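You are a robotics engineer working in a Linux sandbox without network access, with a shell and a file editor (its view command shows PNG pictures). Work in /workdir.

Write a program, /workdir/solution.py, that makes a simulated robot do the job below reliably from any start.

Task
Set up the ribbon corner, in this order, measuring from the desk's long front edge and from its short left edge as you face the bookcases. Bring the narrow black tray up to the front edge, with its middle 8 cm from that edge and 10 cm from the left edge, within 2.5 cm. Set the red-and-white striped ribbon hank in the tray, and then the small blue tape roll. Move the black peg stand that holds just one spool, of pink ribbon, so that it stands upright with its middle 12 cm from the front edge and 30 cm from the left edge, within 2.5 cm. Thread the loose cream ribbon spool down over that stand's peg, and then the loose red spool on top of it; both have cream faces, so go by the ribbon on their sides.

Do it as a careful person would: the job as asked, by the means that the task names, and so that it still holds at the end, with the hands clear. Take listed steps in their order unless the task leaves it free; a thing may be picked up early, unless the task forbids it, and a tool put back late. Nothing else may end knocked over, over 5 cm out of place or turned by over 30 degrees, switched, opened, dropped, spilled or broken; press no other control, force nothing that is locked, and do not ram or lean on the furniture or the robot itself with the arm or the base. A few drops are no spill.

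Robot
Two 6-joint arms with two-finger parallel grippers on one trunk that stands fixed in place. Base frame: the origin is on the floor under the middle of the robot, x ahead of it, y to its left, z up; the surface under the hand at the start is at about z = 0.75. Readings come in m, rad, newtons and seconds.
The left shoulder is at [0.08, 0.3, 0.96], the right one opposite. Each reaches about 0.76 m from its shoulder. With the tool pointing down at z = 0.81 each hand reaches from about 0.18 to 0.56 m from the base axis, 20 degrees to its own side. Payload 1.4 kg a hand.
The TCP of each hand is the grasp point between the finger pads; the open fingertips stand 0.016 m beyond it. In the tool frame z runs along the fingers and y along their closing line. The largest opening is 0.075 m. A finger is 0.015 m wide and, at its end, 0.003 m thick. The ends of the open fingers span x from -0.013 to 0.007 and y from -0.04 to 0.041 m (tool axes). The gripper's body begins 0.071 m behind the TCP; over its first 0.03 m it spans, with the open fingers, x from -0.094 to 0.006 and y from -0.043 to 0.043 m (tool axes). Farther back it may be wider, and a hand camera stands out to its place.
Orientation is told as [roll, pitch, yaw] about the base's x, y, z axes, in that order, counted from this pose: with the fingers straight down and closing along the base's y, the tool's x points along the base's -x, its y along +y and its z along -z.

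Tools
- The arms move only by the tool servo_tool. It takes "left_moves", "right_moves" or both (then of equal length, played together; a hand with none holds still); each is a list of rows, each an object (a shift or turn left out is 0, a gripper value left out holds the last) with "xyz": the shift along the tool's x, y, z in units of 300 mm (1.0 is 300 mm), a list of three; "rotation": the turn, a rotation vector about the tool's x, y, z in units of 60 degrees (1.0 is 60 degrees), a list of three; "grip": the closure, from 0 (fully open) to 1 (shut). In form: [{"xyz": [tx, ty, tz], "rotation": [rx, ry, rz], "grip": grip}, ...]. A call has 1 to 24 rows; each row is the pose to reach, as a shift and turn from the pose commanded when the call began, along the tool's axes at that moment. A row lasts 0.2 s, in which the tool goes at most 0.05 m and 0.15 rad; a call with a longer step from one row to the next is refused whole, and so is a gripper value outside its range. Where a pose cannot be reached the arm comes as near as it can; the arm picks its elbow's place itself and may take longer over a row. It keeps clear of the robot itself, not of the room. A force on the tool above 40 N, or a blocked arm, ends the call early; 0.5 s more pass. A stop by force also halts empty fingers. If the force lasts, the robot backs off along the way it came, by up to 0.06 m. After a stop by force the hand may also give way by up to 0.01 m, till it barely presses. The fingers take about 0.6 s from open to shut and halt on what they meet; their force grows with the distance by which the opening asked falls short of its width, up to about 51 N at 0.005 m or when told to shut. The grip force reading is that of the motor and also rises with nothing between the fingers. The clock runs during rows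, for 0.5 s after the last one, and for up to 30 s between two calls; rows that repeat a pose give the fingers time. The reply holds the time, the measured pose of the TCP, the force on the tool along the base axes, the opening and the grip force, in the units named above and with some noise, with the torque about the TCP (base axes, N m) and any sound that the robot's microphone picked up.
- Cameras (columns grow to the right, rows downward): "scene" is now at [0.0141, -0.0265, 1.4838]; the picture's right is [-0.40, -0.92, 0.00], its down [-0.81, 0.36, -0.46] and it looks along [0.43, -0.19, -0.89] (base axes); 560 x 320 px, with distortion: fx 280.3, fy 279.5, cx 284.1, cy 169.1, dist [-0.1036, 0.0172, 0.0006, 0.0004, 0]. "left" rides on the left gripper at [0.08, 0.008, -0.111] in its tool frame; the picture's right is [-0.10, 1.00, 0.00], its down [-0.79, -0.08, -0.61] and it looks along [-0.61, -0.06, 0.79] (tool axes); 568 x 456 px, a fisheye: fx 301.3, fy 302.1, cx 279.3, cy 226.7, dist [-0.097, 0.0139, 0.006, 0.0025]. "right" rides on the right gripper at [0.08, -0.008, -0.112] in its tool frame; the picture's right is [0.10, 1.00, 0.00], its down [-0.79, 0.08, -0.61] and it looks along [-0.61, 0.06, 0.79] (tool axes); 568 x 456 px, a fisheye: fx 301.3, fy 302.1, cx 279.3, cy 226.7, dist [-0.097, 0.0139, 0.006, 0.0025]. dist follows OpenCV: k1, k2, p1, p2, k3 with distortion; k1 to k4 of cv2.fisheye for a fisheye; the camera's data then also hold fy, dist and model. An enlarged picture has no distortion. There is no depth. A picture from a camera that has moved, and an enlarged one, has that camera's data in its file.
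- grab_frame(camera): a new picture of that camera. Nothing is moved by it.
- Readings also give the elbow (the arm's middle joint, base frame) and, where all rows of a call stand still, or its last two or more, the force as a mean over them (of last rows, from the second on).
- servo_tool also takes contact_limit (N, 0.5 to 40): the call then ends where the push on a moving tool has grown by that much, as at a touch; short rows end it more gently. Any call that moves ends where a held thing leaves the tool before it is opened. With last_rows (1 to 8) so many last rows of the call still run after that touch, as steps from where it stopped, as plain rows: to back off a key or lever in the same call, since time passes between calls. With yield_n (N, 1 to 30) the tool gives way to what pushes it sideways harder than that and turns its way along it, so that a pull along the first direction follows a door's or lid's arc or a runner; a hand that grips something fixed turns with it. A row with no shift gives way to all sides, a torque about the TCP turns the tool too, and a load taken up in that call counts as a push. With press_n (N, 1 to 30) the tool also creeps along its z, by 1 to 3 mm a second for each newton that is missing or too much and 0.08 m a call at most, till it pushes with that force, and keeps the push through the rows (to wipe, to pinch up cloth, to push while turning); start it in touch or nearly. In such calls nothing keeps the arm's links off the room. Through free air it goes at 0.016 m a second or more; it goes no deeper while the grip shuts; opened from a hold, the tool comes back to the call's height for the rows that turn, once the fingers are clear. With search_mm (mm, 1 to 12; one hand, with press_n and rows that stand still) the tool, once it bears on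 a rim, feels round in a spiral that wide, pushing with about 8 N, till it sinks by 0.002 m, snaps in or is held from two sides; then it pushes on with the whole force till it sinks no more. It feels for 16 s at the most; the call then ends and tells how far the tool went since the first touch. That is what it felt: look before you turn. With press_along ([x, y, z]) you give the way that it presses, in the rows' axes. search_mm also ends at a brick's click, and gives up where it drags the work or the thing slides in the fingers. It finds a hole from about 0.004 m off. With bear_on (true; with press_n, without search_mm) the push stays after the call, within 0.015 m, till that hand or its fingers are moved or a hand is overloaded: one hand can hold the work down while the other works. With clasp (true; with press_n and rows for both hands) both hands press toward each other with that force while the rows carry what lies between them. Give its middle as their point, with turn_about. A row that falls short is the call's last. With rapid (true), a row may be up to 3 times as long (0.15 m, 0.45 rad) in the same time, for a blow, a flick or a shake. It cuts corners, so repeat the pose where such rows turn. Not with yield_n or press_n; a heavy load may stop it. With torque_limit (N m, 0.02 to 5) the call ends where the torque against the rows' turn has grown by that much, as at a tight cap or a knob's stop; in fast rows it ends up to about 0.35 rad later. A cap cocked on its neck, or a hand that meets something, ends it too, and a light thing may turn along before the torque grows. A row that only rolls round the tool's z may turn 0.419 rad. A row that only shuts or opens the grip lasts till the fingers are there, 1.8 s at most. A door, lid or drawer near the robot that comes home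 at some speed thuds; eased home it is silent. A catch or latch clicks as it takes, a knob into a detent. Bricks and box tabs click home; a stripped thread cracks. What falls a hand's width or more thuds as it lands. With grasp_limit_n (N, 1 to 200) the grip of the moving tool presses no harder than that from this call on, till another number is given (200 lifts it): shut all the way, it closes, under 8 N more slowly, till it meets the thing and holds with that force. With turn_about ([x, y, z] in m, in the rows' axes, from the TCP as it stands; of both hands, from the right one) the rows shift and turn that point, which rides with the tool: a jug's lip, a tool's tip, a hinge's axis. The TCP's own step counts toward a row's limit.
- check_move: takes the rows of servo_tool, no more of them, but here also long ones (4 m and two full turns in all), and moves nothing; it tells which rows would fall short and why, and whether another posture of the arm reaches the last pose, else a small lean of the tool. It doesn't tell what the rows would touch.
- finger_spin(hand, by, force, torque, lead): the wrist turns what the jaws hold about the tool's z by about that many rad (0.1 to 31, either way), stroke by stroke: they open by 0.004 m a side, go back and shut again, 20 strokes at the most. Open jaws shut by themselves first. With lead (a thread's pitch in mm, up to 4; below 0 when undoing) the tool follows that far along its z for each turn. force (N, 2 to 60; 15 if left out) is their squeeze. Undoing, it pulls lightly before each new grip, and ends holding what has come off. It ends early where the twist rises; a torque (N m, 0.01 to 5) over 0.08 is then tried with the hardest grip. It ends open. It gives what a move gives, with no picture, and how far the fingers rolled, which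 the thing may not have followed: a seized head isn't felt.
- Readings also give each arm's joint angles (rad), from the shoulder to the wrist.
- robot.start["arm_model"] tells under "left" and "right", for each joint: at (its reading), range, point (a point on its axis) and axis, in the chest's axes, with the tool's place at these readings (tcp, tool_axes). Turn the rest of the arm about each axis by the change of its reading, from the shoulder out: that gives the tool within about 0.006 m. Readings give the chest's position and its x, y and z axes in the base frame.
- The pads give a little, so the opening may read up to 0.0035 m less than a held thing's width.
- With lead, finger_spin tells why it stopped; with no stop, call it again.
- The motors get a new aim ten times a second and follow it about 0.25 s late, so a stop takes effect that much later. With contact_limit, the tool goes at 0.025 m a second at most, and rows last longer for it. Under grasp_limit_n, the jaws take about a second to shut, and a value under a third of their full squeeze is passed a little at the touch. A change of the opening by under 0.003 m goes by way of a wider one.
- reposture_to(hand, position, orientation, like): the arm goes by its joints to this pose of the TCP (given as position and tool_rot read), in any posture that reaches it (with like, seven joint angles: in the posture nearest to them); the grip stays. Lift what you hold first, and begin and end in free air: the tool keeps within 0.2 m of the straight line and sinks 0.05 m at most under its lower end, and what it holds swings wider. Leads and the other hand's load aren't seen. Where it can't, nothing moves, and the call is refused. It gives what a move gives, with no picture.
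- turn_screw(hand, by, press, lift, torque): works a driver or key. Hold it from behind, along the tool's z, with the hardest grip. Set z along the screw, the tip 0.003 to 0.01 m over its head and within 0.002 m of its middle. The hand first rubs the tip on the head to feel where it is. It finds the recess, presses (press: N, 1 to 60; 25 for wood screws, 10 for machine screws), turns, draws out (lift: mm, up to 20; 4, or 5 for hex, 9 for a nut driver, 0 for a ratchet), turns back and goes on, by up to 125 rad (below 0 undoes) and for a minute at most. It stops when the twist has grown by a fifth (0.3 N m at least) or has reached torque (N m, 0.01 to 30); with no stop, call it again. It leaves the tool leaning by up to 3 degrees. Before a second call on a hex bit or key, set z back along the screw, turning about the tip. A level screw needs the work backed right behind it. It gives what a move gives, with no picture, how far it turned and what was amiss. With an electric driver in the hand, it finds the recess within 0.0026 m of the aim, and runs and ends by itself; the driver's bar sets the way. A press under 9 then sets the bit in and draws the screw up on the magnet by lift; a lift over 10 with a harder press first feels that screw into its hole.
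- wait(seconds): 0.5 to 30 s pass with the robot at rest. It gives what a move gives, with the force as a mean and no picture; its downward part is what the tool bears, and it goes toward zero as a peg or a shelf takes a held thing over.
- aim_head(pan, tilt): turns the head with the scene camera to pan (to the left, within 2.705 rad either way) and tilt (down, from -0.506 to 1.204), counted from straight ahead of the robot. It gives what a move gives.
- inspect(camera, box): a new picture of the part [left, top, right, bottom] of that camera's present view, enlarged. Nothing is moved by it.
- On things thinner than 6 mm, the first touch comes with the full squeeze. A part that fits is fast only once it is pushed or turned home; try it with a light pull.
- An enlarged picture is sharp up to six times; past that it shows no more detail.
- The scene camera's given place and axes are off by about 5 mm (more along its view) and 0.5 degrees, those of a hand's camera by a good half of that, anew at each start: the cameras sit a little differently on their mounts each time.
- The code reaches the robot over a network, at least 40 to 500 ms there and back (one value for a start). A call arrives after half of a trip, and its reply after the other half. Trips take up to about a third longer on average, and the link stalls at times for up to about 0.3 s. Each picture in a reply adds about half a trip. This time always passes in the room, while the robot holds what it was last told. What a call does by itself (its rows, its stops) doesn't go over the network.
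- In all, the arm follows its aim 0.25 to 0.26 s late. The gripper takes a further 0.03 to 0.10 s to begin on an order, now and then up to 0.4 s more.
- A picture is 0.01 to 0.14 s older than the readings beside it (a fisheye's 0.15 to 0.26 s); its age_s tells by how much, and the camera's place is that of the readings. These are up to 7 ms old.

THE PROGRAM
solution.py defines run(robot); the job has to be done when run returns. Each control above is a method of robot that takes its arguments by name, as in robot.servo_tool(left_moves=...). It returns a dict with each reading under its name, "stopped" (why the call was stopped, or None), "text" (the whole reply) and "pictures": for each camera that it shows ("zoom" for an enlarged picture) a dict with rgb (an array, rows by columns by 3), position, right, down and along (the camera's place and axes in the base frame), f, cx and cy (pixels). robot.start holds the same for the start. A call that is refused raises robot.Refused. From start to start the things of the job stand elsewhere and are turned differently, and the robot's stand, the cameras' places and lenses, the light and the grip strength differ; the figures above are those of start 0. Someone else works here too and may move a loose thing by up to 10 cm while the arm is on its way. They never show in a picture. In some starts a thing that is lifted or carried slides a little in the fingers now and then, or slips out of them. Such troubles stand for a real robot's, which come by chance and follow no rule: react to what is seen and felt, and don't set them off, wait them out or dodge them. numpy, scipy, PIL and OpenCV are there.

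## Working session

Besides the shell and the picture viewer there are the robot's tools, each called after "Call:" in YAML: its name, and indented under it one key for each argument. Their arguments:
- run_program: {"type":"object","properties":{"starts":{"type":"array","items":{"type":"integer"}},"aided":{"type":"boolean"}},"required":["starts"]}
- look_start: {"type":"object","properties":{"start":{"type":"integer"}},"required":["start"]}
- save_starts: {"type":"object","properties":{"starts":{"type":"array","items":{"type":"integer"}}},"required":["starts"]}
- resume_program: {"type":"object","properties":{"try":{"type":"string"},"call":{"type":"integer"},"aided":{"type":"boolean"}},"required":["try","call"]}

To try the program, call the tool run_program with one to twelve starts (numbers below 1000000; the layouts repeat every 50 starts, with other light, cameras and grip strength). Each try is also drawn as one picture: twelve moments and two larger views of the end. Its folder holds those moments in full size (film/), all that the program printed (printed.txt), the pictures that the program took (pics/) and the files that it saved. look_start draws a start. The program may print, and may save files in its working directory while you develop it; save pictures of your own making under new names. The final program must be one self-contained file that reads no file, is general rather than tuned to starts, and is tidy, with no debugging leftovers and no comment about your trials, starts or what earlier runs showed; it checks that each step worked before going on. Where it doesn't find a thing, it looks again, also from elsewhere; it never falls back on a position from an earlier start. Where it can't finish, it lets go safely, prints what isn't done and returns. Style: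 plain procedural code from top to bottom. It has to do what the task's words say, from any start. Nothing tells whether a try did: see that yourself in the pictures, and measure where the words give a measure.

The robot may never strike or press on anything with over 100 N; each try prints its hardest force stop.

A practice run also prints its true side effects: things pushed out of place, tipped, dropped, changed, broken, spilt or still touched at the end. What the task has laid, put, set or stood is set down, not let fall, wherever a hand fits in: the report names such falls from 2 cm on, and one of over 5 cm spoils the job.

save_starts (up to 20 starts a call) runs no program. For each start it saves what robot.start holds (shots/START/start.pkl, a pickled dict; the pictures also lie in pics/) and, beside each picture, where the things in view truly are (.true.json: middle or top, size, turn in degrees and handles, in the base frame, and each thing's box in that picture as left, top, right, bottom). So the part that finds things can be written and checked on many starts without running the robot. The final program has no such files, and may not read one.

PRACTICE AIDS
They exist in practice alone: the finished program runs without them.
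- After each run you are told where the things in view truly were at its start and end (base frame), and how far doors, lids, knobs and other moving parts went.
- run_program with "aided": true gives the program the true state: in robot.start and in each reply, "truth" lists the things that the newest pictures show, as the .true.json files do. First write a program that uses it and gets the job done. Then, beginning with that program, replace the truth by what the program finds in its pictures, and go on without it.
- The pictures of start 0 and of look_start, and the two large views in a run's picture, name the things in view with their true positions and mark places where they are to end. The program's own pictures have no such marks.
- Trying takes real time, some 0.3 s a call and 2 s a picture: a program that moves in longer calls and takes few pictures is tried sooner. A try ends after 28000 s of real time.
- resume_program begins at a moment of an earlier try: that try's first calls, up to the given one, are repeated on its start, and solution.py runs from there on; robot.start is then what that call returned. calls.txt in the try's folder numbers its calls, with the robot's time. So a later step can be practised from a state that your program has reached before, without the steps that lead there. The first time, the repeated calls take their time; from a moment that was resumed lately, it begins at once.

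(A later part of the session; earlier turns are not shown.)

```bash
cd /workdir && cat dev/p6_look.py
```

```text
# ---------------------------------------------------------------- looking

def learn_mount(arm, view, outline):
    """Finds how a hand's camera sits on its mount from the fingers in its picture; the clearest picture counts."""
    mount, share, _ = fit(view, lambda eye: outline, np.eye(4), 0.005, 0.004, 0.004, 0.004, 0.004)
    if share > arm["mount share"]:
        arm["mount"], arm["mount share"] = mount, share
        note(f"   mount {np.round(mount[:3, 3] * 1e3, 2)} share {share:.2f}")  #DEV


def take_picture(cell, camera, around=None):
    """A new picture, enlarged to the given points if any, with the hands marked as hidden."""
    if around is None:
        picture = cell["robot"].grab_frame(camera=camera)["pictures"][camera]
    else:
        lens = cell["scene lens"] if camera == "scene" else moved_view(cell[camera]["lens"], tool_pose(cell, camera))
        size = np.array(lens["rgb"].shape[1::-1])
        pixels = np.clip(project(lens, around), 0, size)
        form = size / size[1] if camera == "scene" else np.ones(2)
        half = form * np.clip(np.max(np.ptp(pixels, axis=0) / form) / 2 + 4, size[1] / 12, size[1] / 2 - 1)
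        middle = np.clip((pixels.min(0) + pixels.max(0)) / 2, half, size - half)
        box = [int(value) for value in (*(middle - half), *(middle + half))]
        picture = cell["robot"].inspect(camera=camera, box=box)["pictures"]["zoom"]
    view = prepared(picture)
    if camera != "scene":
        lens = cell[camera]["lens"]
        reading = frame(camera_axes(view).T, view["position"]) @ inverse(frame(camera_axes(lens).T, lens["position"]))
        if around is None and opening_of(cell, camera) > WIDE_OPEN - 0.0005:
            learn_mount(cell[camera], moved_view(view, inverse(reading)), finger_edges(camera))
        view["tool"] = corrected(camera, cell[camera]["errors"], reading)
        view = moved_view(view, view["tool"] @ inverse(reading @ cell[camera]["mount"]))
        hide(view, [apply(view["tool"], part) for part in finger_parts(opening_of(cell, camera)) + HAND_PARTS[camera][:2]])
    for side in SHOULDERS:
        if side != camera:
            hide(view, hand_in_room(cell, side))
    return view


def surroundings(cell, name):
    points = np.vstack(thing_in_room(cell, name))
    return points + 0.008 * unit(points - points.mean(0))


def riders_on(cell, name):
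    """The things that go along when this one is moved."""
    things = cell["things"]
    if name == "tray":
        return [rider for rider in ("hank", "roll") if rider in things and lies_in(things["tray"], things[rider][:3, 3])]
    return [rider for rider in things if name == "stand" and is_threaded(things, rider)]


def record(cell, name, pose):
    """Notes a thing as resting at a pose, on the desk or in the tray."""
    things, kind = cell["things"], kind_of(name)
    floor = TRAY_FLOOR if kind in ("hank", "roll") and lies_in(things.get("tray"), pose[:3, 3]) else 0.0
    pose = upright([*pose[:2, 3], DESK_Z + floor + REST_HEIGHT[kind]], yaw_of(pose) if kind in ("tray", "hank") else 0.0)
    for rider in riders_on(cell, name) if name in things else []:
        things[rider] = pose @ inverse(things[name]) @ things[rider]
    things[name] = pose


def covers_of(cell, view, name):
    """The other things that may come between a camera and this one."""
    distances = {thing: norm(pose[:3, 3] - view["position"]) for thing, pose in cell["things"].items()}
    held, riders = [*cell["left"]["load"], *cell["right"]["load"]], riders_on(cell, name)
    nearer = [thing for thing in distances if (thing in held or distances[thing] < distances[name])
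              and name not in (thing, *riders_on(cell, thing)) and thing not in riders]
    return nearer + (riders if name == "tray" else [])


def follow(cell, view, name, reach, tilt=0.08, height=0.02, shown=0.25):
    """Seeks a known thing near its last pose if enough of it is shown; returns its pose and covariance, or None."""
    kind, pose = kind_of(name), cell["things"][name]
    view = dict(view, hidden=view["hidden"].copy())
    for cover in covers_of(cell, view, name):
        hide(view, thing_in_room(cell, cover))
    shape = shapes_of(kind, pose[:3, 3], cell["things"])[0]
    if len(edges_in_view(view, shape, pose)[0]) < shown * len(shape(apply(inverse(pose), view["position"]))):
        return None
    pose, share, covariance = match(view, kind, [pose], reach, cell["things"], tilt, height)
    snap(view, kind, pose, f"{name} {share:.2f}")  #DEV
    return (pose, covariance) if share > GOOD_SHARE[kind] else None


def learn_errors(cell, side, reading, sightings):
    """Corrects an arm's joint errors by the known things that its camera sees (a Kalman filter)."""
    arm = cell[side]
    joints = joints_for(side, reading)[0]
    drift = 0.003 ** 2 + (0.012 * np.minimum(np.abs(joints - arm["joints"]), 1.0)) ** 2
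    arm["spread"] = arm["spread"] + np.diag([*drift, 0.001 ** 2, 0.001 ** 2, 0.0003 ** 2])
    arm["joints"] = joints
    tool = corrected(side, arm["errors"], reading)
    for name in sorted(sightings, key=lambda name: norm((tool @ sightings[name][0] - cell["things"][name])[:2, 3])):
        (in_tool, covariance), known = sightings[name], cell["things"][name]
        seen = corrected(side, arm["errors"], reading) @ in_tool
        nudged = [corrected(side, arm["errors"] + 1e-4 * one, reading) @ in_tool for one in np.eye(9)]
        slopes = np.array([[*turn_vector(pose[:3, :3] @ seen[:3, :3].T), *(pose - seen)[:3, 3]] for pose in nudged]).T / 1e-4
        misfit = np.array([*turn_vector(turn_onto(seen[:3, 2], UP)), *(known - seen)[:3, 3]])
        tilt = 0.06 if name in ("hank", "roll") else 0.01
        noise = covariance + np.diag([tilt, tilt, 1.0, 0.002, 0.002, 0.001]) ** 2
        expected = slopes @ arm["spread"] @ slopes.T + noise
        for rows in ([0, 1, 3, 4, 5], [0, 1, 5]):
            weights = np.linalg.inv(expected[np.ix_(rows, rows)])
            if misfit[rows] @ weights @ misfit[rows] < 20:
                gain = arm["spread"] @ slopes[rows].T @ weights
                arm["errors"] = arm["errors"] + gain @ misfit[rows]
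                arm["spread"] = arm["spread"] - gain @ slopes[rows] @ arm["spread"]
                arm["has looked"] = True
                break
        note(f"   {name}: tilt {np.round(np.degrees(misfit[:2]), 1)} pos {np.round(misfit[3:] * 1e3, 1)} rows={len(rows)} chi={misfit[rows] @ weights @ misfit[rows]:.0f}")  #DEV


def look(cell, side, wanted=None, closely=False):
    """Measures the resting things that a hand's camera sees, or just one enlarged; says if the wanted one is there."""
    arm, things = cell[side], cell["things"]
    view = take_picture(cell, side, surroundings(cell, wanted) if closely else None)
    reading = as_read(side, arm["errors"], view["tool"])[0]
    sightings = {}
    for name in [wanted] if closely else list(things):
        resting = name not in (*arm["load"], *cell[other(side)]["load"]) and not is_threaded(things, name)
        if resting and norm(things[name][:3, 3] - view["position"]) < (0.27 if name in ("hank", "roll") else 0.4):
            reach = 0.008 if closely else 0.02 if arm["has looked"] else 0.035
            result = follow(cell, view, name, reach, shown=0.25 if name == wanted else 0.7)
            if result:
                sightings[name] = (inverse(view["tool"]) @ result[0], result[1])
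                note(f"   rel {name} {np.round(sightings[name][0][:3, 3] * 1e3, 1)} zoom={closely}")  #DEV
    learn_errors(cell, side, reading, sightings)
    for name in sorted(sightings, key=lambda name: name != "tray"):
        if name == wanted or norm(sightings[name][0][:3, 3]) < 0.12:
            record(cell, name, corrected(side, arm["errors"], reading) @ sightings[name][0])
    update_load(cell, side)
    note(f"  look {side}: {list(sightings)} errors {np.round(np.degrees(arm['errors'][:6]), 1)} {np.round(arm['errors'][6:] * 1e3, 1)}")  #DEV
    return wanted in sightings


def slide_between_pads(before, after):
    """The change from one pose in the hand to another, as far as the flat pads allow it."""
    rotation = turn(turn_vector(after[:3, :3] @ before[:3, :3].T) * [0, 1, 0])
    return frame(rotation, (after[:3, 3] - rotation @ before[:3, 3]) * [1, 0, 1])


def look_at_load(cell, side):
    """Measures in an enlarged picture how the load sits between the fingers; the soft hank is squeezed out of shape for that."""
    arm = cell[side]
    name = next(iter(arm["load"]))
    if name == "hank":
        return
    for _ in range(2):
        view = take_picture(cell, side, surroundings(cell, name))
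        result = follow(cell, view, name, 0.012)
        if result:
            slide = slide_between_pads(arm["load"][name], inverse(view["tool"]) @ result[0])
            note(f"   in hand {name}: {np.round(((slide @ arm['load'][name]) - arm['load'][name])[:3, 3] * 1e3, 1)} rot {np.round(np.degrees(turn_vector(slide[:3, :3])), 1)} at {np.round((inverse(view['tool']) @ result[0])[:3, 3] * 1e3, 1)}")  #DEV
            arm["load"] = {carried: slide @ in_hand for carried, in_hand in arm["load"].items()}
            update_load(cell, side)
            return
    raise Setback(f"the {name} is not seen between the fingers")


def spool_name(cell, view, pose):
    """Which spool this is, by the ribbon on its side."""
    redness = ribbon_redness(view, pose)
    if "tool" not in view and (redness is None or 0.04 < redness < 0.25):
        view = take_picture(cell, "scene", apply(pose, thing_parts("spool")[0]))
        redness = ribbon_redness(view, fit(view, spool_edges, pose, tilt=0.01, height=0.002)[0])
    note(f"  redness {redness}")  #DEV
    if redness is None or 0.07 < redness < 0.2:
        return None
    return "red spool" if redness > 0.1 else "cream spool"


def seek(cell, view, missing):
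    """Searches a picture for the missing things and strikes those that it finds off the list."""
    things = cell["things"]
    leeway = (0.06, 0.02) if "tool" in view else (0.01, 0.002)
    for kind in ("tray", "stand", "roll", "hank", "spool"):
        if not any(kind_of(name) == kind for name in missing):
            continue
        unknown = dict(view, hidden=view["hidden"].copy())
        for name in things:
            if name not in missing and name != "tray" and not is_threaded(things, name):
                hide(unknown, thing_in_room(cell, name))
        for pose in search(unknown, kind, cell["desk"], things, *leeway):
            snap(view, kind, pose, f"found {kind}")  #DEV
            name = spool_name(cell, view, pose) if kind == "spool" else kind
            if name in missing:
                record(cell, name, pose)
                missing.remove(name)


def count_stack(cell):
    """Sees by the height of the top face how many of the loose spools are on the stand."""
    things = cell["things"]
    view = take_picture(cell, "scene", apply(things["stand"], np.vstack([ring(0.05, 0.0), ring(0.05, 0.1)])))
    seats = [shifted(things["stand"], UP * (STACK_BASE + (level - 0.5) * SPOOL_HEIGHT)) for level in range(3)]
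    shares = [fit(view, spool_edges, seat, 0.003, 0.01, 0.001, 0.001, 0.001)[1] for seat in seats]
    snap(view, "spool", seats[np.argmax(shares)], f"stack {np.round(shares, 2)}")  #DEV
    for level, name in enumerate(SPOOLS, 1) if max(shares) > GOOD_SHARE["spool"] else []:
        if level <= np.argmax(shares):
            things[name] = seats[level]
        elif is_threaded(things, name):
            del things[name]


def work_area(cell, xs=(-0.06, WORK_AREA[0] - 0.06), ys=(0.05, 0.04 - WORK_AREA[1])):
    return apply(cell["desk"], [[x, y, 0.0] for x in xs for y in ys])


def survey(cell):
    """Finds all things anew: from the head, then in closer pictures, then with the hands' cameras."""
    for side in SHOULDERS:
        park(cell, side)
    view = take_picture(cell, "scene", work_area(cell))
    things, missing = cell["things"], []
    for name in NAMES:
        if name == SPOOLS[0] and "stand" not in missing and any(is_threaded(things, spool) for spool in SPOOLS):
            count_stack(cell)
        if not is_threaded(things, name):
            result = name in things and follow(cell, view, name, 0.02, 0.01, 0.002)
            if result:
                record(cell, name, result[0])
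            else:
                missing.append(name)
    seek(cell, view, missing)
    for xs, ys in product(((-0.03, 0.2), (0.15, 0.4), (0.33, WORK_AREA[0])), ((0.03, -0.38), (-0.3, -WORK_AREA[1]))):
        if missing:
            seek(cell, take_picture(cell, "scene", work_area(cell, xs, ys)), missing)
    for x, y in LOOKOUTS:
        if missing:
            side = "left" if y > -0.25 else "right"
            travel(cell, side, hand_pose(apply(cell["desk"], [x, y, 0.17]), 0.0, 0.3))
            look(cell, side)
            seek(cell, take_picture(cell, side), missing)
            park(cell, side)
    for name in missing:
        things.pop(name, None)
    note_things(cell)  #DEV


def get_bearings(cell):
    """Clears the view, turns the head to the desk and finds its corner and the parcels on it."""
    for side in SHOULDERS:
        move_to(cell, side, shifted(tool_pose(cell, side), UP * 0.04))
        move_to(cell, side, hand_pose(PARKED[side]))
    for pan, tilt in ((0.0, 1.0), (0.25, 1.15), (-0.25, 0.9)):
        cell["reply"] = cell["robot"].aim_head(pan=pan, tilt=tilt)
        view = cell["scene lens"] = take_picture(cell, "scene")
        cell["desk"] = find_desk(view)
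        if cell["desk"] is not None:
            closer = find_desk(take_picture(cell, "scene", work_area(cell, (-0.08, 0.42), (0.06, -0.45))))
            note(f"desk raw {cell['desk'][:2, 3]} {yaw_of(cell['desk']):.3f} closer {None if closer is None else (closer[:2, 3], round(yaw_of(closer), 3))}")  #DEV
            if closer is not None and norm(closer[:3, 3] - cell["desk"][:3, 3]) < 0.025:
                cell["desk"] = closer
            cell["parcels"] = find_parcels(view, cell["desk"])
            return
    raise Setback("the desk's corner was not found")
```

```bash
cd /workdir && cat dev/p7_plan.py
```

```text
# ---------------------------------------------------------------- choosing a grip

def grip_at(spot, yaw, pitch):
    """The tool with its fingertips round a spot, their lowest corner at the spot's height."""
    pose = hand_pose(np.zeros(3), yaw, pitch)
    tips = apply(pose, [[x, 0, 0.016] for x in (0.007 * np.clip(pitch / 0.5, -1, 1), -0.007, 0.007)])
    return shifted(pose, spot - np.array([*tips[0, :2], tips[:, 2].min()]))


def grips_for(name):
    """Ways to hold a thing: the tool's pose in its frame, the width held, the opening before, a cost."""
    kind = kind_of(name)
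    low = 0.003 - REST_HEIGHT[kind]
    forward = np.radians([0, 15, 28, 38, 45, 50])
    around = np.radians(np.arange(0, 360, 15))
    along, across = (0.0, np.pi), (np.pi / 2, -np.pi / 2)
    if kind == "tray":
        end = TRAY_SIZE[1] / 2 - TRAY_WALL / 2
        ways = [([0, 0, low], across, forward[:3], TRAY_SIZE[0], WIDE_OPEN, 0.0)]
        ways += [([x, y, low + TRAY_FLOOR], along, forward, TRAY_WALL, 0.026, 0.6 + 20 * abs(x))
                 for x in (-0.01, 0.0, 0.01) for y in (-end, end)]
    elif kind == "hank":
        ways = [([0, 0, low], along, forward, HANK_SIZE[1], 0.046, 0.0), ([0, 0, low + 0.0025], across, forward, HANK_SIZE[0], 0.066, 0.0)]
    elif kind == "roll":
        ways = [([0, 0, low], around, forward, 2 * ROLL_RADIUS, 0.054, 0.0)]
    elif kind == "spool":
        ways = [([0, 0, low], around, [-0.35, -0.28, *forward[:5]], 2 * SPOOL_RADIUS, WIDE_OPEN, 0.0)]
    else:
        ways = [([0, 0, STAND_HEIGHT - 0.035], around, forward[1:], 2 * PEG_RADIUS, 0.04, 0.0)]
    return [{"tool": grip_at(spot, yaw, pitch), "width": width, "opening": opening, "cost": cost + max(pitch, 0) ** 2}
            for spot, yaws, pitches, width, opening, cost in ways for yaw in yaws for pitch in pitches]


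def posture_cost(cell, side, tool, opening, touched, rise=0.025):
    """How awkward a pose is for an arm; infinite where it is out of reach or something is in the way."""
    room = min(as_read(side, cell[side]["errors"], shifted(tool, UP * z))[1] for z in (0.0, rise))
    if room < 0:
        return np.inf
    fingers = np.vstack(finger_parts(opening))
    body = apply(tool, np.vstack(HAND_PARTS[side] + [fingers[fingers[:, 2] < -0.04]]))
    gap = min(room_around(cell, apply(tool, fingers), touched), room_around(cell, body, touched[:1]),
              room_around(cell, body[:-np.sum(fingers[:, 2] < -0.04)], touched[:1]), body[:, 2].min() - DESK_Z - 0.003)
    if gap < 0.004:
        return np.inf
    return 3 * max(0, 1 - room / 0.035) ** 2 + 4 * max(0, 1 - gap / 0.022) ** 2


def carrying_cost(cell, side, start, end):
    """Carrying costs more the farther the hand turns, and most where it would be out of reach halfway."""
    first, last = hand_numbers(start), hand_numbers(end)
    halfway = hand_pose((first + last)[:3] / 2 + UP * 0.04, *(first + last)[3:] / 2)
    return 0.1 * abs(last[3] - first[3]) + 3.0 * (as_read(side, cell[side]["errors"], halfway)[1] < 0)


def plan_transfer(cell, name, goals, extra_cost=None, support=None, rise=0.025):
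    """The best hand, grip and goal for moving a thing in one go, or None; goals are (pose, cost)."""
    thing = cell["things"][name]
    picks = [(grip["cost"] + posture_cost(cell, side, thing @ grip["tool"], grip["opening"], [name]), side, grip)
             for side in SHOULDERS for grip in grips_for(name)]
    best_cost, best, known = np.inf, None, {}
    for pick_cost, side, grip in sorted(picks, key=lambda pick: pick[0]):
        if pick_cost >= best_cost:
            break
        for goal, goal_cost in goals:
            tool = goal @ grip["tool"]
            cost = pick_cost + goal_cost + (extra_cost(cell, side, tool, grip["width"]) if extra_cost else 0.0)
            if cost < best_cost:
                key = (side, *np.round(tool[:3].ravel(), 4))
                if key not in known:
                    known[key] = posture_cost(cell, side, tool, min(grip["width"] + 0.01, WIDE_OPEN), [name, support], rise)
                cost += known[key]
            if cost < best_cost:
                cost += carrying_cost(cell, side, thing @ grip["tool"], tool)
            if cost < best_cost:
                best_cost, best = cost, dict(grip, name=name, side=side, goal=goal, cost=cost)
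    note(f" plan {name}: cost {best_cost:.2f} " + ("" if best is None else f"{best['side']} pick {np.round(hand_numbers(thing @ best['tool']), 3)} place {np.round(hand_numbers(best['goal'] @ best['tool']), 3)} width {best['width']}"))  #DEV
    return best


def turned_goals(name, pose, cost=0.0):
    """A goal in all the turns that come to the same for this thing."""
    yaws = (0, 180) if name in ("tray", "hank") else np.arange(0, 360, 15)
    return [(pose @ upright(np.zeros(3), yaw), cost) for yaw in np.radians(yaws)]


def goal_pose(cell, name):
    return cell["desk"] @ upright([*GOALS[name], REST_HEIGHT[name]])


def free_spots(cell, name):
    """Places on the desk to set a thing aside, clear of the other things and of the goals; the handiest first."""
    outline = np.vstack(thing_parts(name))
    carried = [name, *riders_on(cell, name)]
    spots = []
    for x, y in product(np.arange(0.07, 0.33, 0.035), np.arange(-0.53, -0.05, 0.035)):
        pose = cell["desk"] @ upright([x, y, REST_HEIGHT[kind_of(name)]])
        points = apply(pose, outline)
        gaps = [distance_to(placed, goal_pose(cell, placed), points) for placed in GOALS]
        gap = min(*gaps, room_around(cell, points, carried), -apply(inverse(cell["desk"]), points)[:, 1].max())
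        shift = norm(pose[:2, 3] - cell["things"][name][:2, 3])
        if gap > 0.02 and shift > 0.03:
            spots.append((pose, 30 * max(0, 0.06 - gap) + 2 * shift + 8 * abs(pose[0, 3] - 0.45)))
    yaws = (0, 30, -30, 60, -60) if name in ("tray", "hank") else (0,)
    goals = [goal for (pose, cost), yaw in product(spots, np.radians(yaws))
             for goal in turned_goals(name, pose @ upright(np.zeros(3), yaw), cost + abs(yaw))]
    return sorted(goals, key=lambda goal: goal[1])


def compartments(cell, name):
    """The tray's free compartments; the hank best takes the middle one and leaves either end to the roll."""
    taken = [cell["things"][rider] for rider in riders_on(cell, "tray") if rider != name]
    goals = []
    for place in (-1, 0, 1):
        pose = cell["things"]["tray"] @ upright([0, place * COMPARTMENT_SPACING, TRAY_FLOOR + REST_HEIGHT[name] - REST_HEIGHT["tray"]])
        if all(norm((pose - rider)[:2, 3]) > 0.033 for rider in taken):
            goals += turned_goals(name, pose, float((place == 0) == (name == "roll")))
    return goals


def compartment_cost(cell, side, tool, width):
    """The jaws have to close across the tray, where they find room, and the camera has to see the tray's near end."""
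    tray = inverse(tool) @ cell["things"]["tray"]
    across, end_in_view = abs(tray[1, 0]) > 0.99, tray[0, 3] < 0.03
    steep = tool[2, 2] < -0.85 or width != HANK_SIZE[0]
    return 0.0 if across and end_in_view and steep else np.inf


def seat_pose(cell, name):
    below = sum(rider != name for rider in riders_on(cell, "stand"))
    return shifted(cell["things"]["stand"], UP * (STACK_BASE + (below + 0.5) * SPOOL_HEIGHT))


def threading_cost(cell, side, tool, width):
    """The gripper has to lean away from the peg, and best does so square to the head camera's view."""
    lean, ahead = unit(-tool[:2, 2]), unit((tool[:3, 3] - cell["scene lens"]["position"])[:2])
    return 2 * (lean @ ahead) ** 2 if tool[2, 0] > 0.25 and lean[1] * np.sign(SHOULDERS[side][1]) > 0.8 else np.inf


# ---------------------------------------------------------------- choosing the next move

def is_done(cell, name):
    things = cell["things"]
    if name not in things:
        return False
    if name in GOALS:
        return norm((things[name] - goal_pose(cell, name))[:2, 3]) < (0.017 if riders_on(cell, name) else 0.012)
    return name in riders_on(cell, "tray") if name in ("hank", "roll") else is_threaded(things, name)


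def imagined(cell, without=(), **moved):
    """The cell as it would be without some things and with others moved."""
    cell = dict(cell, things={name: pose for name, pose in cell["things"].items() if name not in without})
    for name, pose in moved.items():
        record(cell, name, pose)
    return cell


def plan_step(cell, name):
    """How to bring a thing to its place in one go, or None."""
    if name in SPOOLS:
        return plan_transfer(cell, name, turned_goals(name, seat_pose(cell, name)), threading_cost, None, STAND_HEIGHT - 0.01)
    if name not in GOALS:
        return plan_transfer(cell, name, compartments(cell, name), compartment_cost, "tray")
    goal, carried = goal_pose(cell, name), [name, *riders_on(cell, name)]
    gaps = [distance_to(name, goal, np.vstack(thing_in_room(cell, thing))) for thing in cell["things"] if thing not in carried]
    return plan_transfer(cell, name, turned_goals(name, goal)) if all(gap > 0.007 for gap in gaps) else None


def plan_aside(cell, thing, planner, name, without=()):
    """How to set a thing aside so that the planner then finds a way for the named one, or None."""
    goals = free_spots(cell, thing)
    for _ in range(6):
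        plan = plan_transfer(cell, thing, goals)
        if plan is None or planner(imagined(cell, without, **{thing: plan["goal"]}), name):
            return plan and dict(plan, aside=True)
        goals = [(pose, cost) for pose, cost in goals if norm((pose - plan["goal"])[:2, 3]) > 0.05]
    return None


def plan_detour(cell, name):
    """How to bring a thing to a spot where a hand can take it as its place needs, or None."""
    return plan_aside(cell, name, plan_step, name)


def plan_clearing(cell, name, planner):
    """How to set aside one of the loose things that stand in the planner's way, or None."""
    things = cell["things"]
    blockers = [thing for thing in things if thing != name and not is_done(cell, thing)]
    if not planner(imagined(cell, blockers), name):
        return None
    for thing in sorted(blockers, key=lambda thing: -norm((things[thing] - things[name])[:2, 3])):
        others = [blocker for blocker in blockers if blocker != thing]
        if planner(imagined(cell, others), name):
            blockers = others
    for thing in blockers:
        plan = plan_aside(cell, thing, planner, name, [blocker for blocker in blockers if blocker != thing])
        if plan:
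            return plan
    return None


def plan_next(cell, name):
    """The next move for a thing: straight to its place if that can be done, else one that prepares it."""
    if name not in cell["things"]:
        raise Setback(f"the {name} was not found")
    for planner in (plan_step, plan_detour):
        plan = planner(cell, name) or plan_clearing(cell, name, planner)
        if plan:
            return plan
    raise Setback(f"no hand can take the {name}")
```

```bash
cd /workdir && cat dev/p8_task.py
```

```text
# ---------------------------------------------------------------- taking and setting down

def find_again(cell, side, name):
    """Looks whether a thing still lies about where it was."""
    before = cell["things"][name]
    if not look(cell, side, name) and not look(cell, side, name):
        raise Setback(f"the {name} is not where it was")
    after = cell["things"][name]
    if norm(after[:3, 3] - before[:3, 3]) > 0.03 or abs(yaw_of(after @ inverse(before))) > 0.3:
        raise Setback(f"the {name} has been moved")


def check_hold(cell, plan):
    opening = opening_of(cell, plan["side"])
    if not max(plan["width"] - 0.006, 0.0004) < opening < plan["width"] + 0.005:
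        raise Setback(f"the {plan['name']} is not well between the fingers")


def pick_up(cell, plan):
    name, side, things = plan["name"], plan["side"], cell["things"]
    depth = max(part[:, 2].max() for part in thing_parts(name)) - apply(plan["tool"], finger_parts(0)[0])[:, 2].min()

    def over_thing(height):
        return shifted(things[name] @ plan["tool"], UP * height)

    def miss(height):
        return (inverse(tool_pose(cell, side)) @ over_thing(height))[:3, 3]

    travel(cell, side, over_thing(depth + 0.04))
    find_again(cell, side, name)
    move_to(cell, side, over_thing(depth + 0.015), 0.015)
    find_again(cell, side, name)
    set_opening(cell, side, plan["opening"])
    for _ in range(8):
        settle(cell, side, over_thing(depth + 0.005), 0.0012)
        find_again(cell, side, name)
        note(f"  over rim: miss {np.round(miss(depth + 0.005) * 1e3, 1)}")  #DEV
        if abs(miss(depth + 0.005)[1]) > (plan["opening"] - plan["width"]) / 6 or norm(miss(depth + 0.005)) > 0.004:
            continue
        if lower(cell, side, over_thing(depth - 0.005)) and lower(cell, side, over_thing(0.001)):
            settle(cell, side, over_thing(0.0), 0.002, 2)
            seen = look(cell, side, name, closely=True) or look(cell, side, name)
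            note(f"  at grip: seen={seen} miss {np.round(miss(0.0) * 1e3, 1)}")  #DEV
            if seen and norm(miss(0.0)) < 0.005:
                break
        move_to(cell, side, shifted(tool_pose(cell, side), UP * depth), 0.015)
    else:
        raise Setback(f"the fingers do not get round the {name}")
    set_opening(cell, side, 0.0)
    note(f"  shut: {opening_of(cell, side)} force {cell['reply'][side + '_gripper_force']}")  #DEV
    check_hold(cell, plan)
    tool = tool_pose(cell, side)
    in_hand = slide_between_pads(inverse(plan["tool"]), inverse(tool) @ things[name]) @ inverse(plan["tool"])
    cell[side]["load"] = {carried: in_hand @ inverse(things[name]) @ things[carried] for carried in [name, *riders_on(cell, name)]}
    cell[side]["taken from"] = tool @ in_hand
    move_to(cell, side, shifted(tool, UP * 0.02), 0.01)
    check_hold(cell, plan)
    look_at_load(cell, side)


def release(cell, side, gap):
    cell[side]["load"] = {}
    set_opening(cell, side, opening_of(cell, side) + gap)


def withdraw(cell, side, height=0.035):
    move_to(cell, side, shifted(tool_pose(cell, side), UP * height), 0.01)
    set_opening(cell, side, WIDE_OPEN)


def set_down(cell, plan):
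    """Sets the load on the desk."""
    name, side = plan["name"], plan["side"]

    def over_goal(height):
        return shifted(plan["goal"] @ inverse(cell[side]["load"][name]), UP * height)

    travel(cell, side, over_goal(0.02))
    check_hold(cell, plan)
    look(cell, side)
    look_at_load(cell, side)
    settle(cell, side, over_goal(0.007), 0.002, 3)
    look(cell, side)
    settle(cell, side, over_goal(0.0), 0.002, 2)
    check_hold(cell, plan)
    riders = {rider: inverse(cell["things"][name]) @ cell["things"][rider] for rider in list(cell[side]["load"])[1:]}
    release(cell, side, 0.016)
    record(cell, name, cell["things"][name])
    cell["things"].update({rider: cell["things"][name] @ pose for rider, pose in riders.items()})
    withdraw(cell, side, 0.05 if name == "stand" else 0.03)


def with_fingertips_at(tool, height):
    """The tool raised or lowered so that its fingertips are this high over the desk."""
    return shifted(tool, UP * (DESK_Z + height - apply(tool, np.vstack(finger_parts(0.04)))[:, 2].min()))


def tuck_in_hank(cell, side):
    """Draws the fingers together just over the hank, which nudges an end that lies on the rim into the tray."""
    settle(cell, side, with_fingertips_at(tool_pose(cell, side), TRAY_FLOOR + HANK_SIZE[2] + 0.003), 0.0015, 3)
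    set_opening(cell, side, HANK_SIZE[0] - 0.011)
    set_opening(cell, side, HANK_SIZE[0] + 0.01)


def set_in_tray(cell, plan):
    """Lines the load up over its compartment and lowers it in, as far as there is room for the fingers."""
    name, side, things = plan["name"], plan["side"], cell["things"]
    in_tray = inverse(things["tray"]) @ plan["goal"]
    rim = TRAY_SIZE[2] - TRAY_FLOOR

    def over_goal(height):
        return shifted(things["tray"] @ aim @ inverse(cell[side]["load"][name]), UP * height)

    def measure():
        check_hold(cell, plan)
        find_again(cell, side, "tray")
        offset = (inverse(things["tray"]) @ things[name] - aim)[:3, 3]
        note(f"  over compartment: {np.round(offset * 1e3, 1)}")  #DEV
        return offset

    def line_up():
        for _ in range(4):
            settle(cell, side, over_goal(rim + 0.012), 0.002, 2)
            look_at_load(cell, side)
            measure()
            lower(cell, side, over_goal(rim + 0.003))
            if norm(measure()[:2]) < 0.0015:
                return

    aim = in_tray
    travel(cell, side, over_goal(rim + 0.018))
    for shift in (0.0, 0.002, -0.002, 0.0, 0.004, -0.004):
        aim = shifted(in_tray, [0, shift, 0])
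        line_up()
        lowest = 0.001 if name == "roll" else (with_fingertips_at(over_goal(0.0), TRAY_SIZE[2]) - over_goal(0.0))[2, 3]
        lower(cell, side, over_goal(lowest))
        if measure()[2] < max(lowest + 0.003, 0.6 * rim):
            break
    else:
        raise Setback(f"the {name} does not go into the tray")
    release(cell, side, 0.005 if name == "roll" else 0.014)
    record(cell, name, things[name])
    if name == "hank":
        snap(take_picture(cell, side, surroundings(cell, name)), name, things[name], "released")  #DEV
        tuck_in_hank(cell, side)
    withdraw(cell, side)
    look(cell, side, name)
    snap(take_picture(cell, side, surroundings(cell, name)), name, things[name], "set")  #DEV


# ---------------------------------------------------------------- threading a spool

def peg_picture(cell, camera, stand):
    return take_picture(cell, camera, apply(stand, np.vstack([ring(0.045, 0.0), ring(0.045, STAND_HEIGHT + 0.055)])))


def watch_peg(cell, plan):
    """Brings the free hand's camera to where it will look in between the holding fingers.

    Returns how that camera and the head's each see the stand.
    """
    side, things = other(plan["side"]), cell["things"]
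    yaw = hand_numbers(plan["goal"] @ plan["tool"])[3]
    options = []
    for pitch, distance in product(np.radians([45, 35]), (0.26, 0.24)):
        pose = hand_pose(np.zeros(3), yaw, pitch)
        eye = apply(things["stand"], UP * STAND_HEIGHT) + distance * (turn(UP * yaw) @ [-1, 0, 0.48])
        pose = shifted(pose, eye - apply(pose, cell[side]["lens"]["position"]))
        options.append((posture_cost(cell, side, pose, WIDE_OPEN, [], 0.0), pose))
    cost, pose = min(options, key=lambda option: option[0])
    if cost == np.inf:
        raise Setback("the peg cannot be watched from the side")
    travel(cell, side, pose)
    find_again(cell, side, "stand")
    shape, watches = partial(bare_stand_edges, threaded=len(riders_on(cell, "stand"))), []
    for camera in (side, "scene"):
        view = peg_picture(cell, camera, things["stand"])
        stand = match(view, "stand", [things["stand"]], 0.02, things, tilt=0.03, height=0.01)[0]
        stand, share, _ = fit(view, shape, stand, 0.002, 0.02, 0.005, spin=0.001)
        snap(view, "stand", stand, f"peg {share:.2f}", shape)  #DEV
        if share < GOOD_SHARE["stand"]:
            raise Setback("the peg is not in clear sight")
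        watches.append({"camera": camera, "shape": shape, "stand": stand, "bias": stand @ inverse(things["stand"]), "reach": 0.02})
    return watches


def sight_spool(cell, name, watch):
    """Fits the held spool and the stand in one camera's picture.

    Returns the camera's place, the line of sight to the hole's lower mouth and the spool's axis, all
    counted from the stand's foot and peg; or None.
    """
    view = peg_picture(cell, watch["camera"], watch["stand"])
    spool_view = view if watch["camera"] == "scene" else dict(view, hidden=np.zeros_like(view["hidden"]))
    spool = slide_to_match(spool_view, whole_spool_edges, [watch["bias"] @ cell["things"][name]], watch["reach"])
    spool, spool_share, _ = fit(spool_view, whole_spool_edges, spool, 0.003, 0.03, depth=0.005, spin=0.001)
    snap(spool_view, "spool", spool, f"spool {spool_share:.2f}", whole_spool_edges)  #DEV
    hide(view, [apply(spool, part) for part in thing_parts(name)])
    stand, stand_share, _ = fit(view, watch["shape"], watch["stand"], 0.004, 0.002, 0.0002, spin=0.001)
    snap(view, "stand", stand, f"peg {stand_share:.2f}", watch["shape"])  #DEV
    if min(spool_share, stand_share) < 0.5:
        watch["reach"] = 0.02
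        return None
    watch.update(stand=frame(watch["stand"][:3, :3], stand[:3, 3]), bias=spool @ inverse(cell["things"][name]), reach=0.006)
    from_stand = inverse(frame(turn_onto(UP, stand[:3, 2]), stand[:3, 3]))
    eye, mouth = apply(from_stand, [view["position"], apply(spool, -UP * SPOOL_HEIGHT / 2)])
    note(f"   {watch['camera']}: on stand {np.round(mouth * 1e3, 1)} axis {np.round(np.degrees(from_stand[:3, :3] @ spool[:3, 2])[:2], 1)} stand {np.round(stand[:3, 3], 4)} shares {spool_share:.2f} {stand_share:.2f}")  #DEV
    return eye, mouth - eye, from_stand[:3, :3] @ spool[:3, 2]


def measure_spool(cell, plan, watches):
    """Where the spool's hole is, counted from the stand's foot, and the turn that sets the spool square to the peg."""
    for _ in range(3):
        check_hold(cell, plan)
        sights = [sight_spool(cell, plan["name"], watch) for watch in watches]
        if all(sight is not None for sight in sights):
            eyes, lines, axes = np.swapaxes(sights, 0, 1)
            ways = np.linalg.solve((lines[:, :2] * [[1], [-1]]).T, (eyes[1] - eyes[0])[:2])
            mouth = eyes[0] + ways[0] * lines[0]
            note(f"  spool at {np.round(mouth * 1e3, 2)} (scene z {1e3 * (eyes[1] + ways[1] * lines[1])[2]:.1f}) force {cell['reply'][plan['side'] + '_wrist_force']}")  #DEV
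            return mouth, turn_vector(turn_onto(axes.mean(0), UP))
        look_at_load(cell, plan["side"])
    raise Setback("the spool and the peg are not both in sight")


def thread(cell, plan, watches):
    """Lines the held spool up with the peg as two cameras see them, and lowers it to its seat."""
    name, side, things = plan["name"], plan["side"], cell["things"]
    seat = seat_pose(cell, name)[2, 3] - SPOOL_HEIGHT / 2 - DESK_Z

    def on_axis(height):
        pivot = apply(things[name], -UP * SPOOL_HEIGHT / 2)
        rotation = turn(levelling * (norm(levelling) > 0.025))
        return frame(rotation, pivot - rotation @ pivot + UP * height - mouth) @ tool_pose(cell, side)

    travel(cell, side, shifted(plan["goal"], UP * (STAND_HEIGHT - seat + 0.022)) @ inverse(cell[side]["load"][name]))
    mouth, levelling = measure_spool(cell, plan, watches)
    for _ in range(10):
        settle(cell, side, on_axis(STAND_HEIGHT + 0.014), 0.002, 2)
        mouth, levelling = measure_spool(cell, plan, watches)
        lower(cell, side, on_axis(STAND_HEIGHT + 0.003))
        mouth, levelling = measure_spool(cell, plan, watches)
        if norm(mouth[:2]) < 0.0012:
            lower(cell, side, on_axis(STAND_HEIGHT - 0.007))
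            mouth, levelling = measure_spool(cell, plan, watches)
            if mouth[2] < STAND_HEIGHT - 0.003 and norm(mouth[:2]) < 0.0025:
                break
    else:
        raise Setback(f"the {name} does not go onto the peg")
    for target in [on_axis(height) for height in np.linspace(mouth[2], seat + 0.001, 7)[1:]]:
        if settle(cell, side, target, 0.002, 2)[2] < -0.006:
            raise Setback(f"the {name} sticks on the peg")
    release(cell, side, 0.02)
    things[name] = seat_pose(cell, name)
    tool = tool_pose(cell, side)
    move_to(cell, side, shifted(tool, -0.05 * tool[:3, 2]), 0.008)
    move_to(cell, side, shifted(tool, -0.12 * tool[:3, 2]), 0.02)


# ---------------------------------------------------------------- the job

def carry_out(cell, plan):
    if "aside" in plan or plan["name"] in GOALS:
        pick_up(cell, plan)
        set_down(cell, plan)
    elif plan["name"] in SPOOLS:
        watches = watch_peg(cell, plan)
        pick_up(cell, plan)
        thread(cell, plan, watches)
    else:
        pick_up(cell, plan)
        set_in_tray(cell, plan)


def let_go(cell):
    """Puts back what a hand still holds, and lifts both hands clear."""
    for side in SHOULDERS:
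        arm = cell[side]
        try:
            if arm["load"] and opening_of(cell, side) > 0.001:
                tool = arm["taken from"] @ inverse(next(iter(arm["load"].values())))
                travel(cell, side, shifted(tool, UP * 0.02))
                settle(cell, side, shifted(tool, UP * 0.001), 0.002, 2)
        except (Setback, cell["robot"].Refused) as trouble:
            print(f"While putting a thing back: {trouble}")
        try:
            if arm["load"] or opening_of(cell, side) < WIDE_OPEN - 0.003:
                release(cell, side, 0.008)
                withdraw(cell, side)
        except (Setback, cell["robot"].Refused) as trouble:
            print(f"While letting go: {trouble}")


def new_cell(robot):
    """All that the program knows: the last readings, the desk, the things, and each arm's state."""
    start = robot.start
    cell = {"robot": robot, "reply": start, "desk": None, "parcels": None, "things": {}}
    for side in SHOULDERS:
        reading = read_pose(start, side)
        cell[side] = {"errors": np.zeros(9), "spread": np.diag([0.04] * 6 + [0.008, 0.008, 0.002]) ** 2,
                      "joints": joints_for(side, reading)[0], "lead": np.zeros(6),
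                      "mount": np.eye(4), "mount share": 0.6, "has looked": False, "load": {}, "taken from": None,
                      "lens": moved_view(start["pictures"][side], inverse(reading))}
    return cell


def run(robot):
    if "left" not in robot.start.get("pictures", {}): robot.start["pictures"] = {side: robot.grab_frame(camera=side)["pictures"][side] for side in SHOULDERS}  #DEV
    cell = new_cell(robot)
    _DEV["cell"] = cell  #DEV
    for rounds_left in range(ROUNDS, -1, -1):
        try:
            if cell["desk"] is None:
                get_bearings(cell)
            survey(cell)
            to_do = [name for name in NAMES if not is_done(cell, name)]
            if not to_do:
                print("The ribbon corner is set up.")
                return
            if rounds_left:
                note(f"STEP {to_do[0]}")  #DEV
                carry_out(cell, plan_next(cell, to_do[0]))
        except (Setback, robot.Refused) as trouble:
            print(f"Trying again: {trouble}")
            note(f"SETBACK {trouble}")  #DEV
            let_go(cell)
    print("Not done:", ", ".join(name for name in NAMES if not is_done(cell, name)))
```

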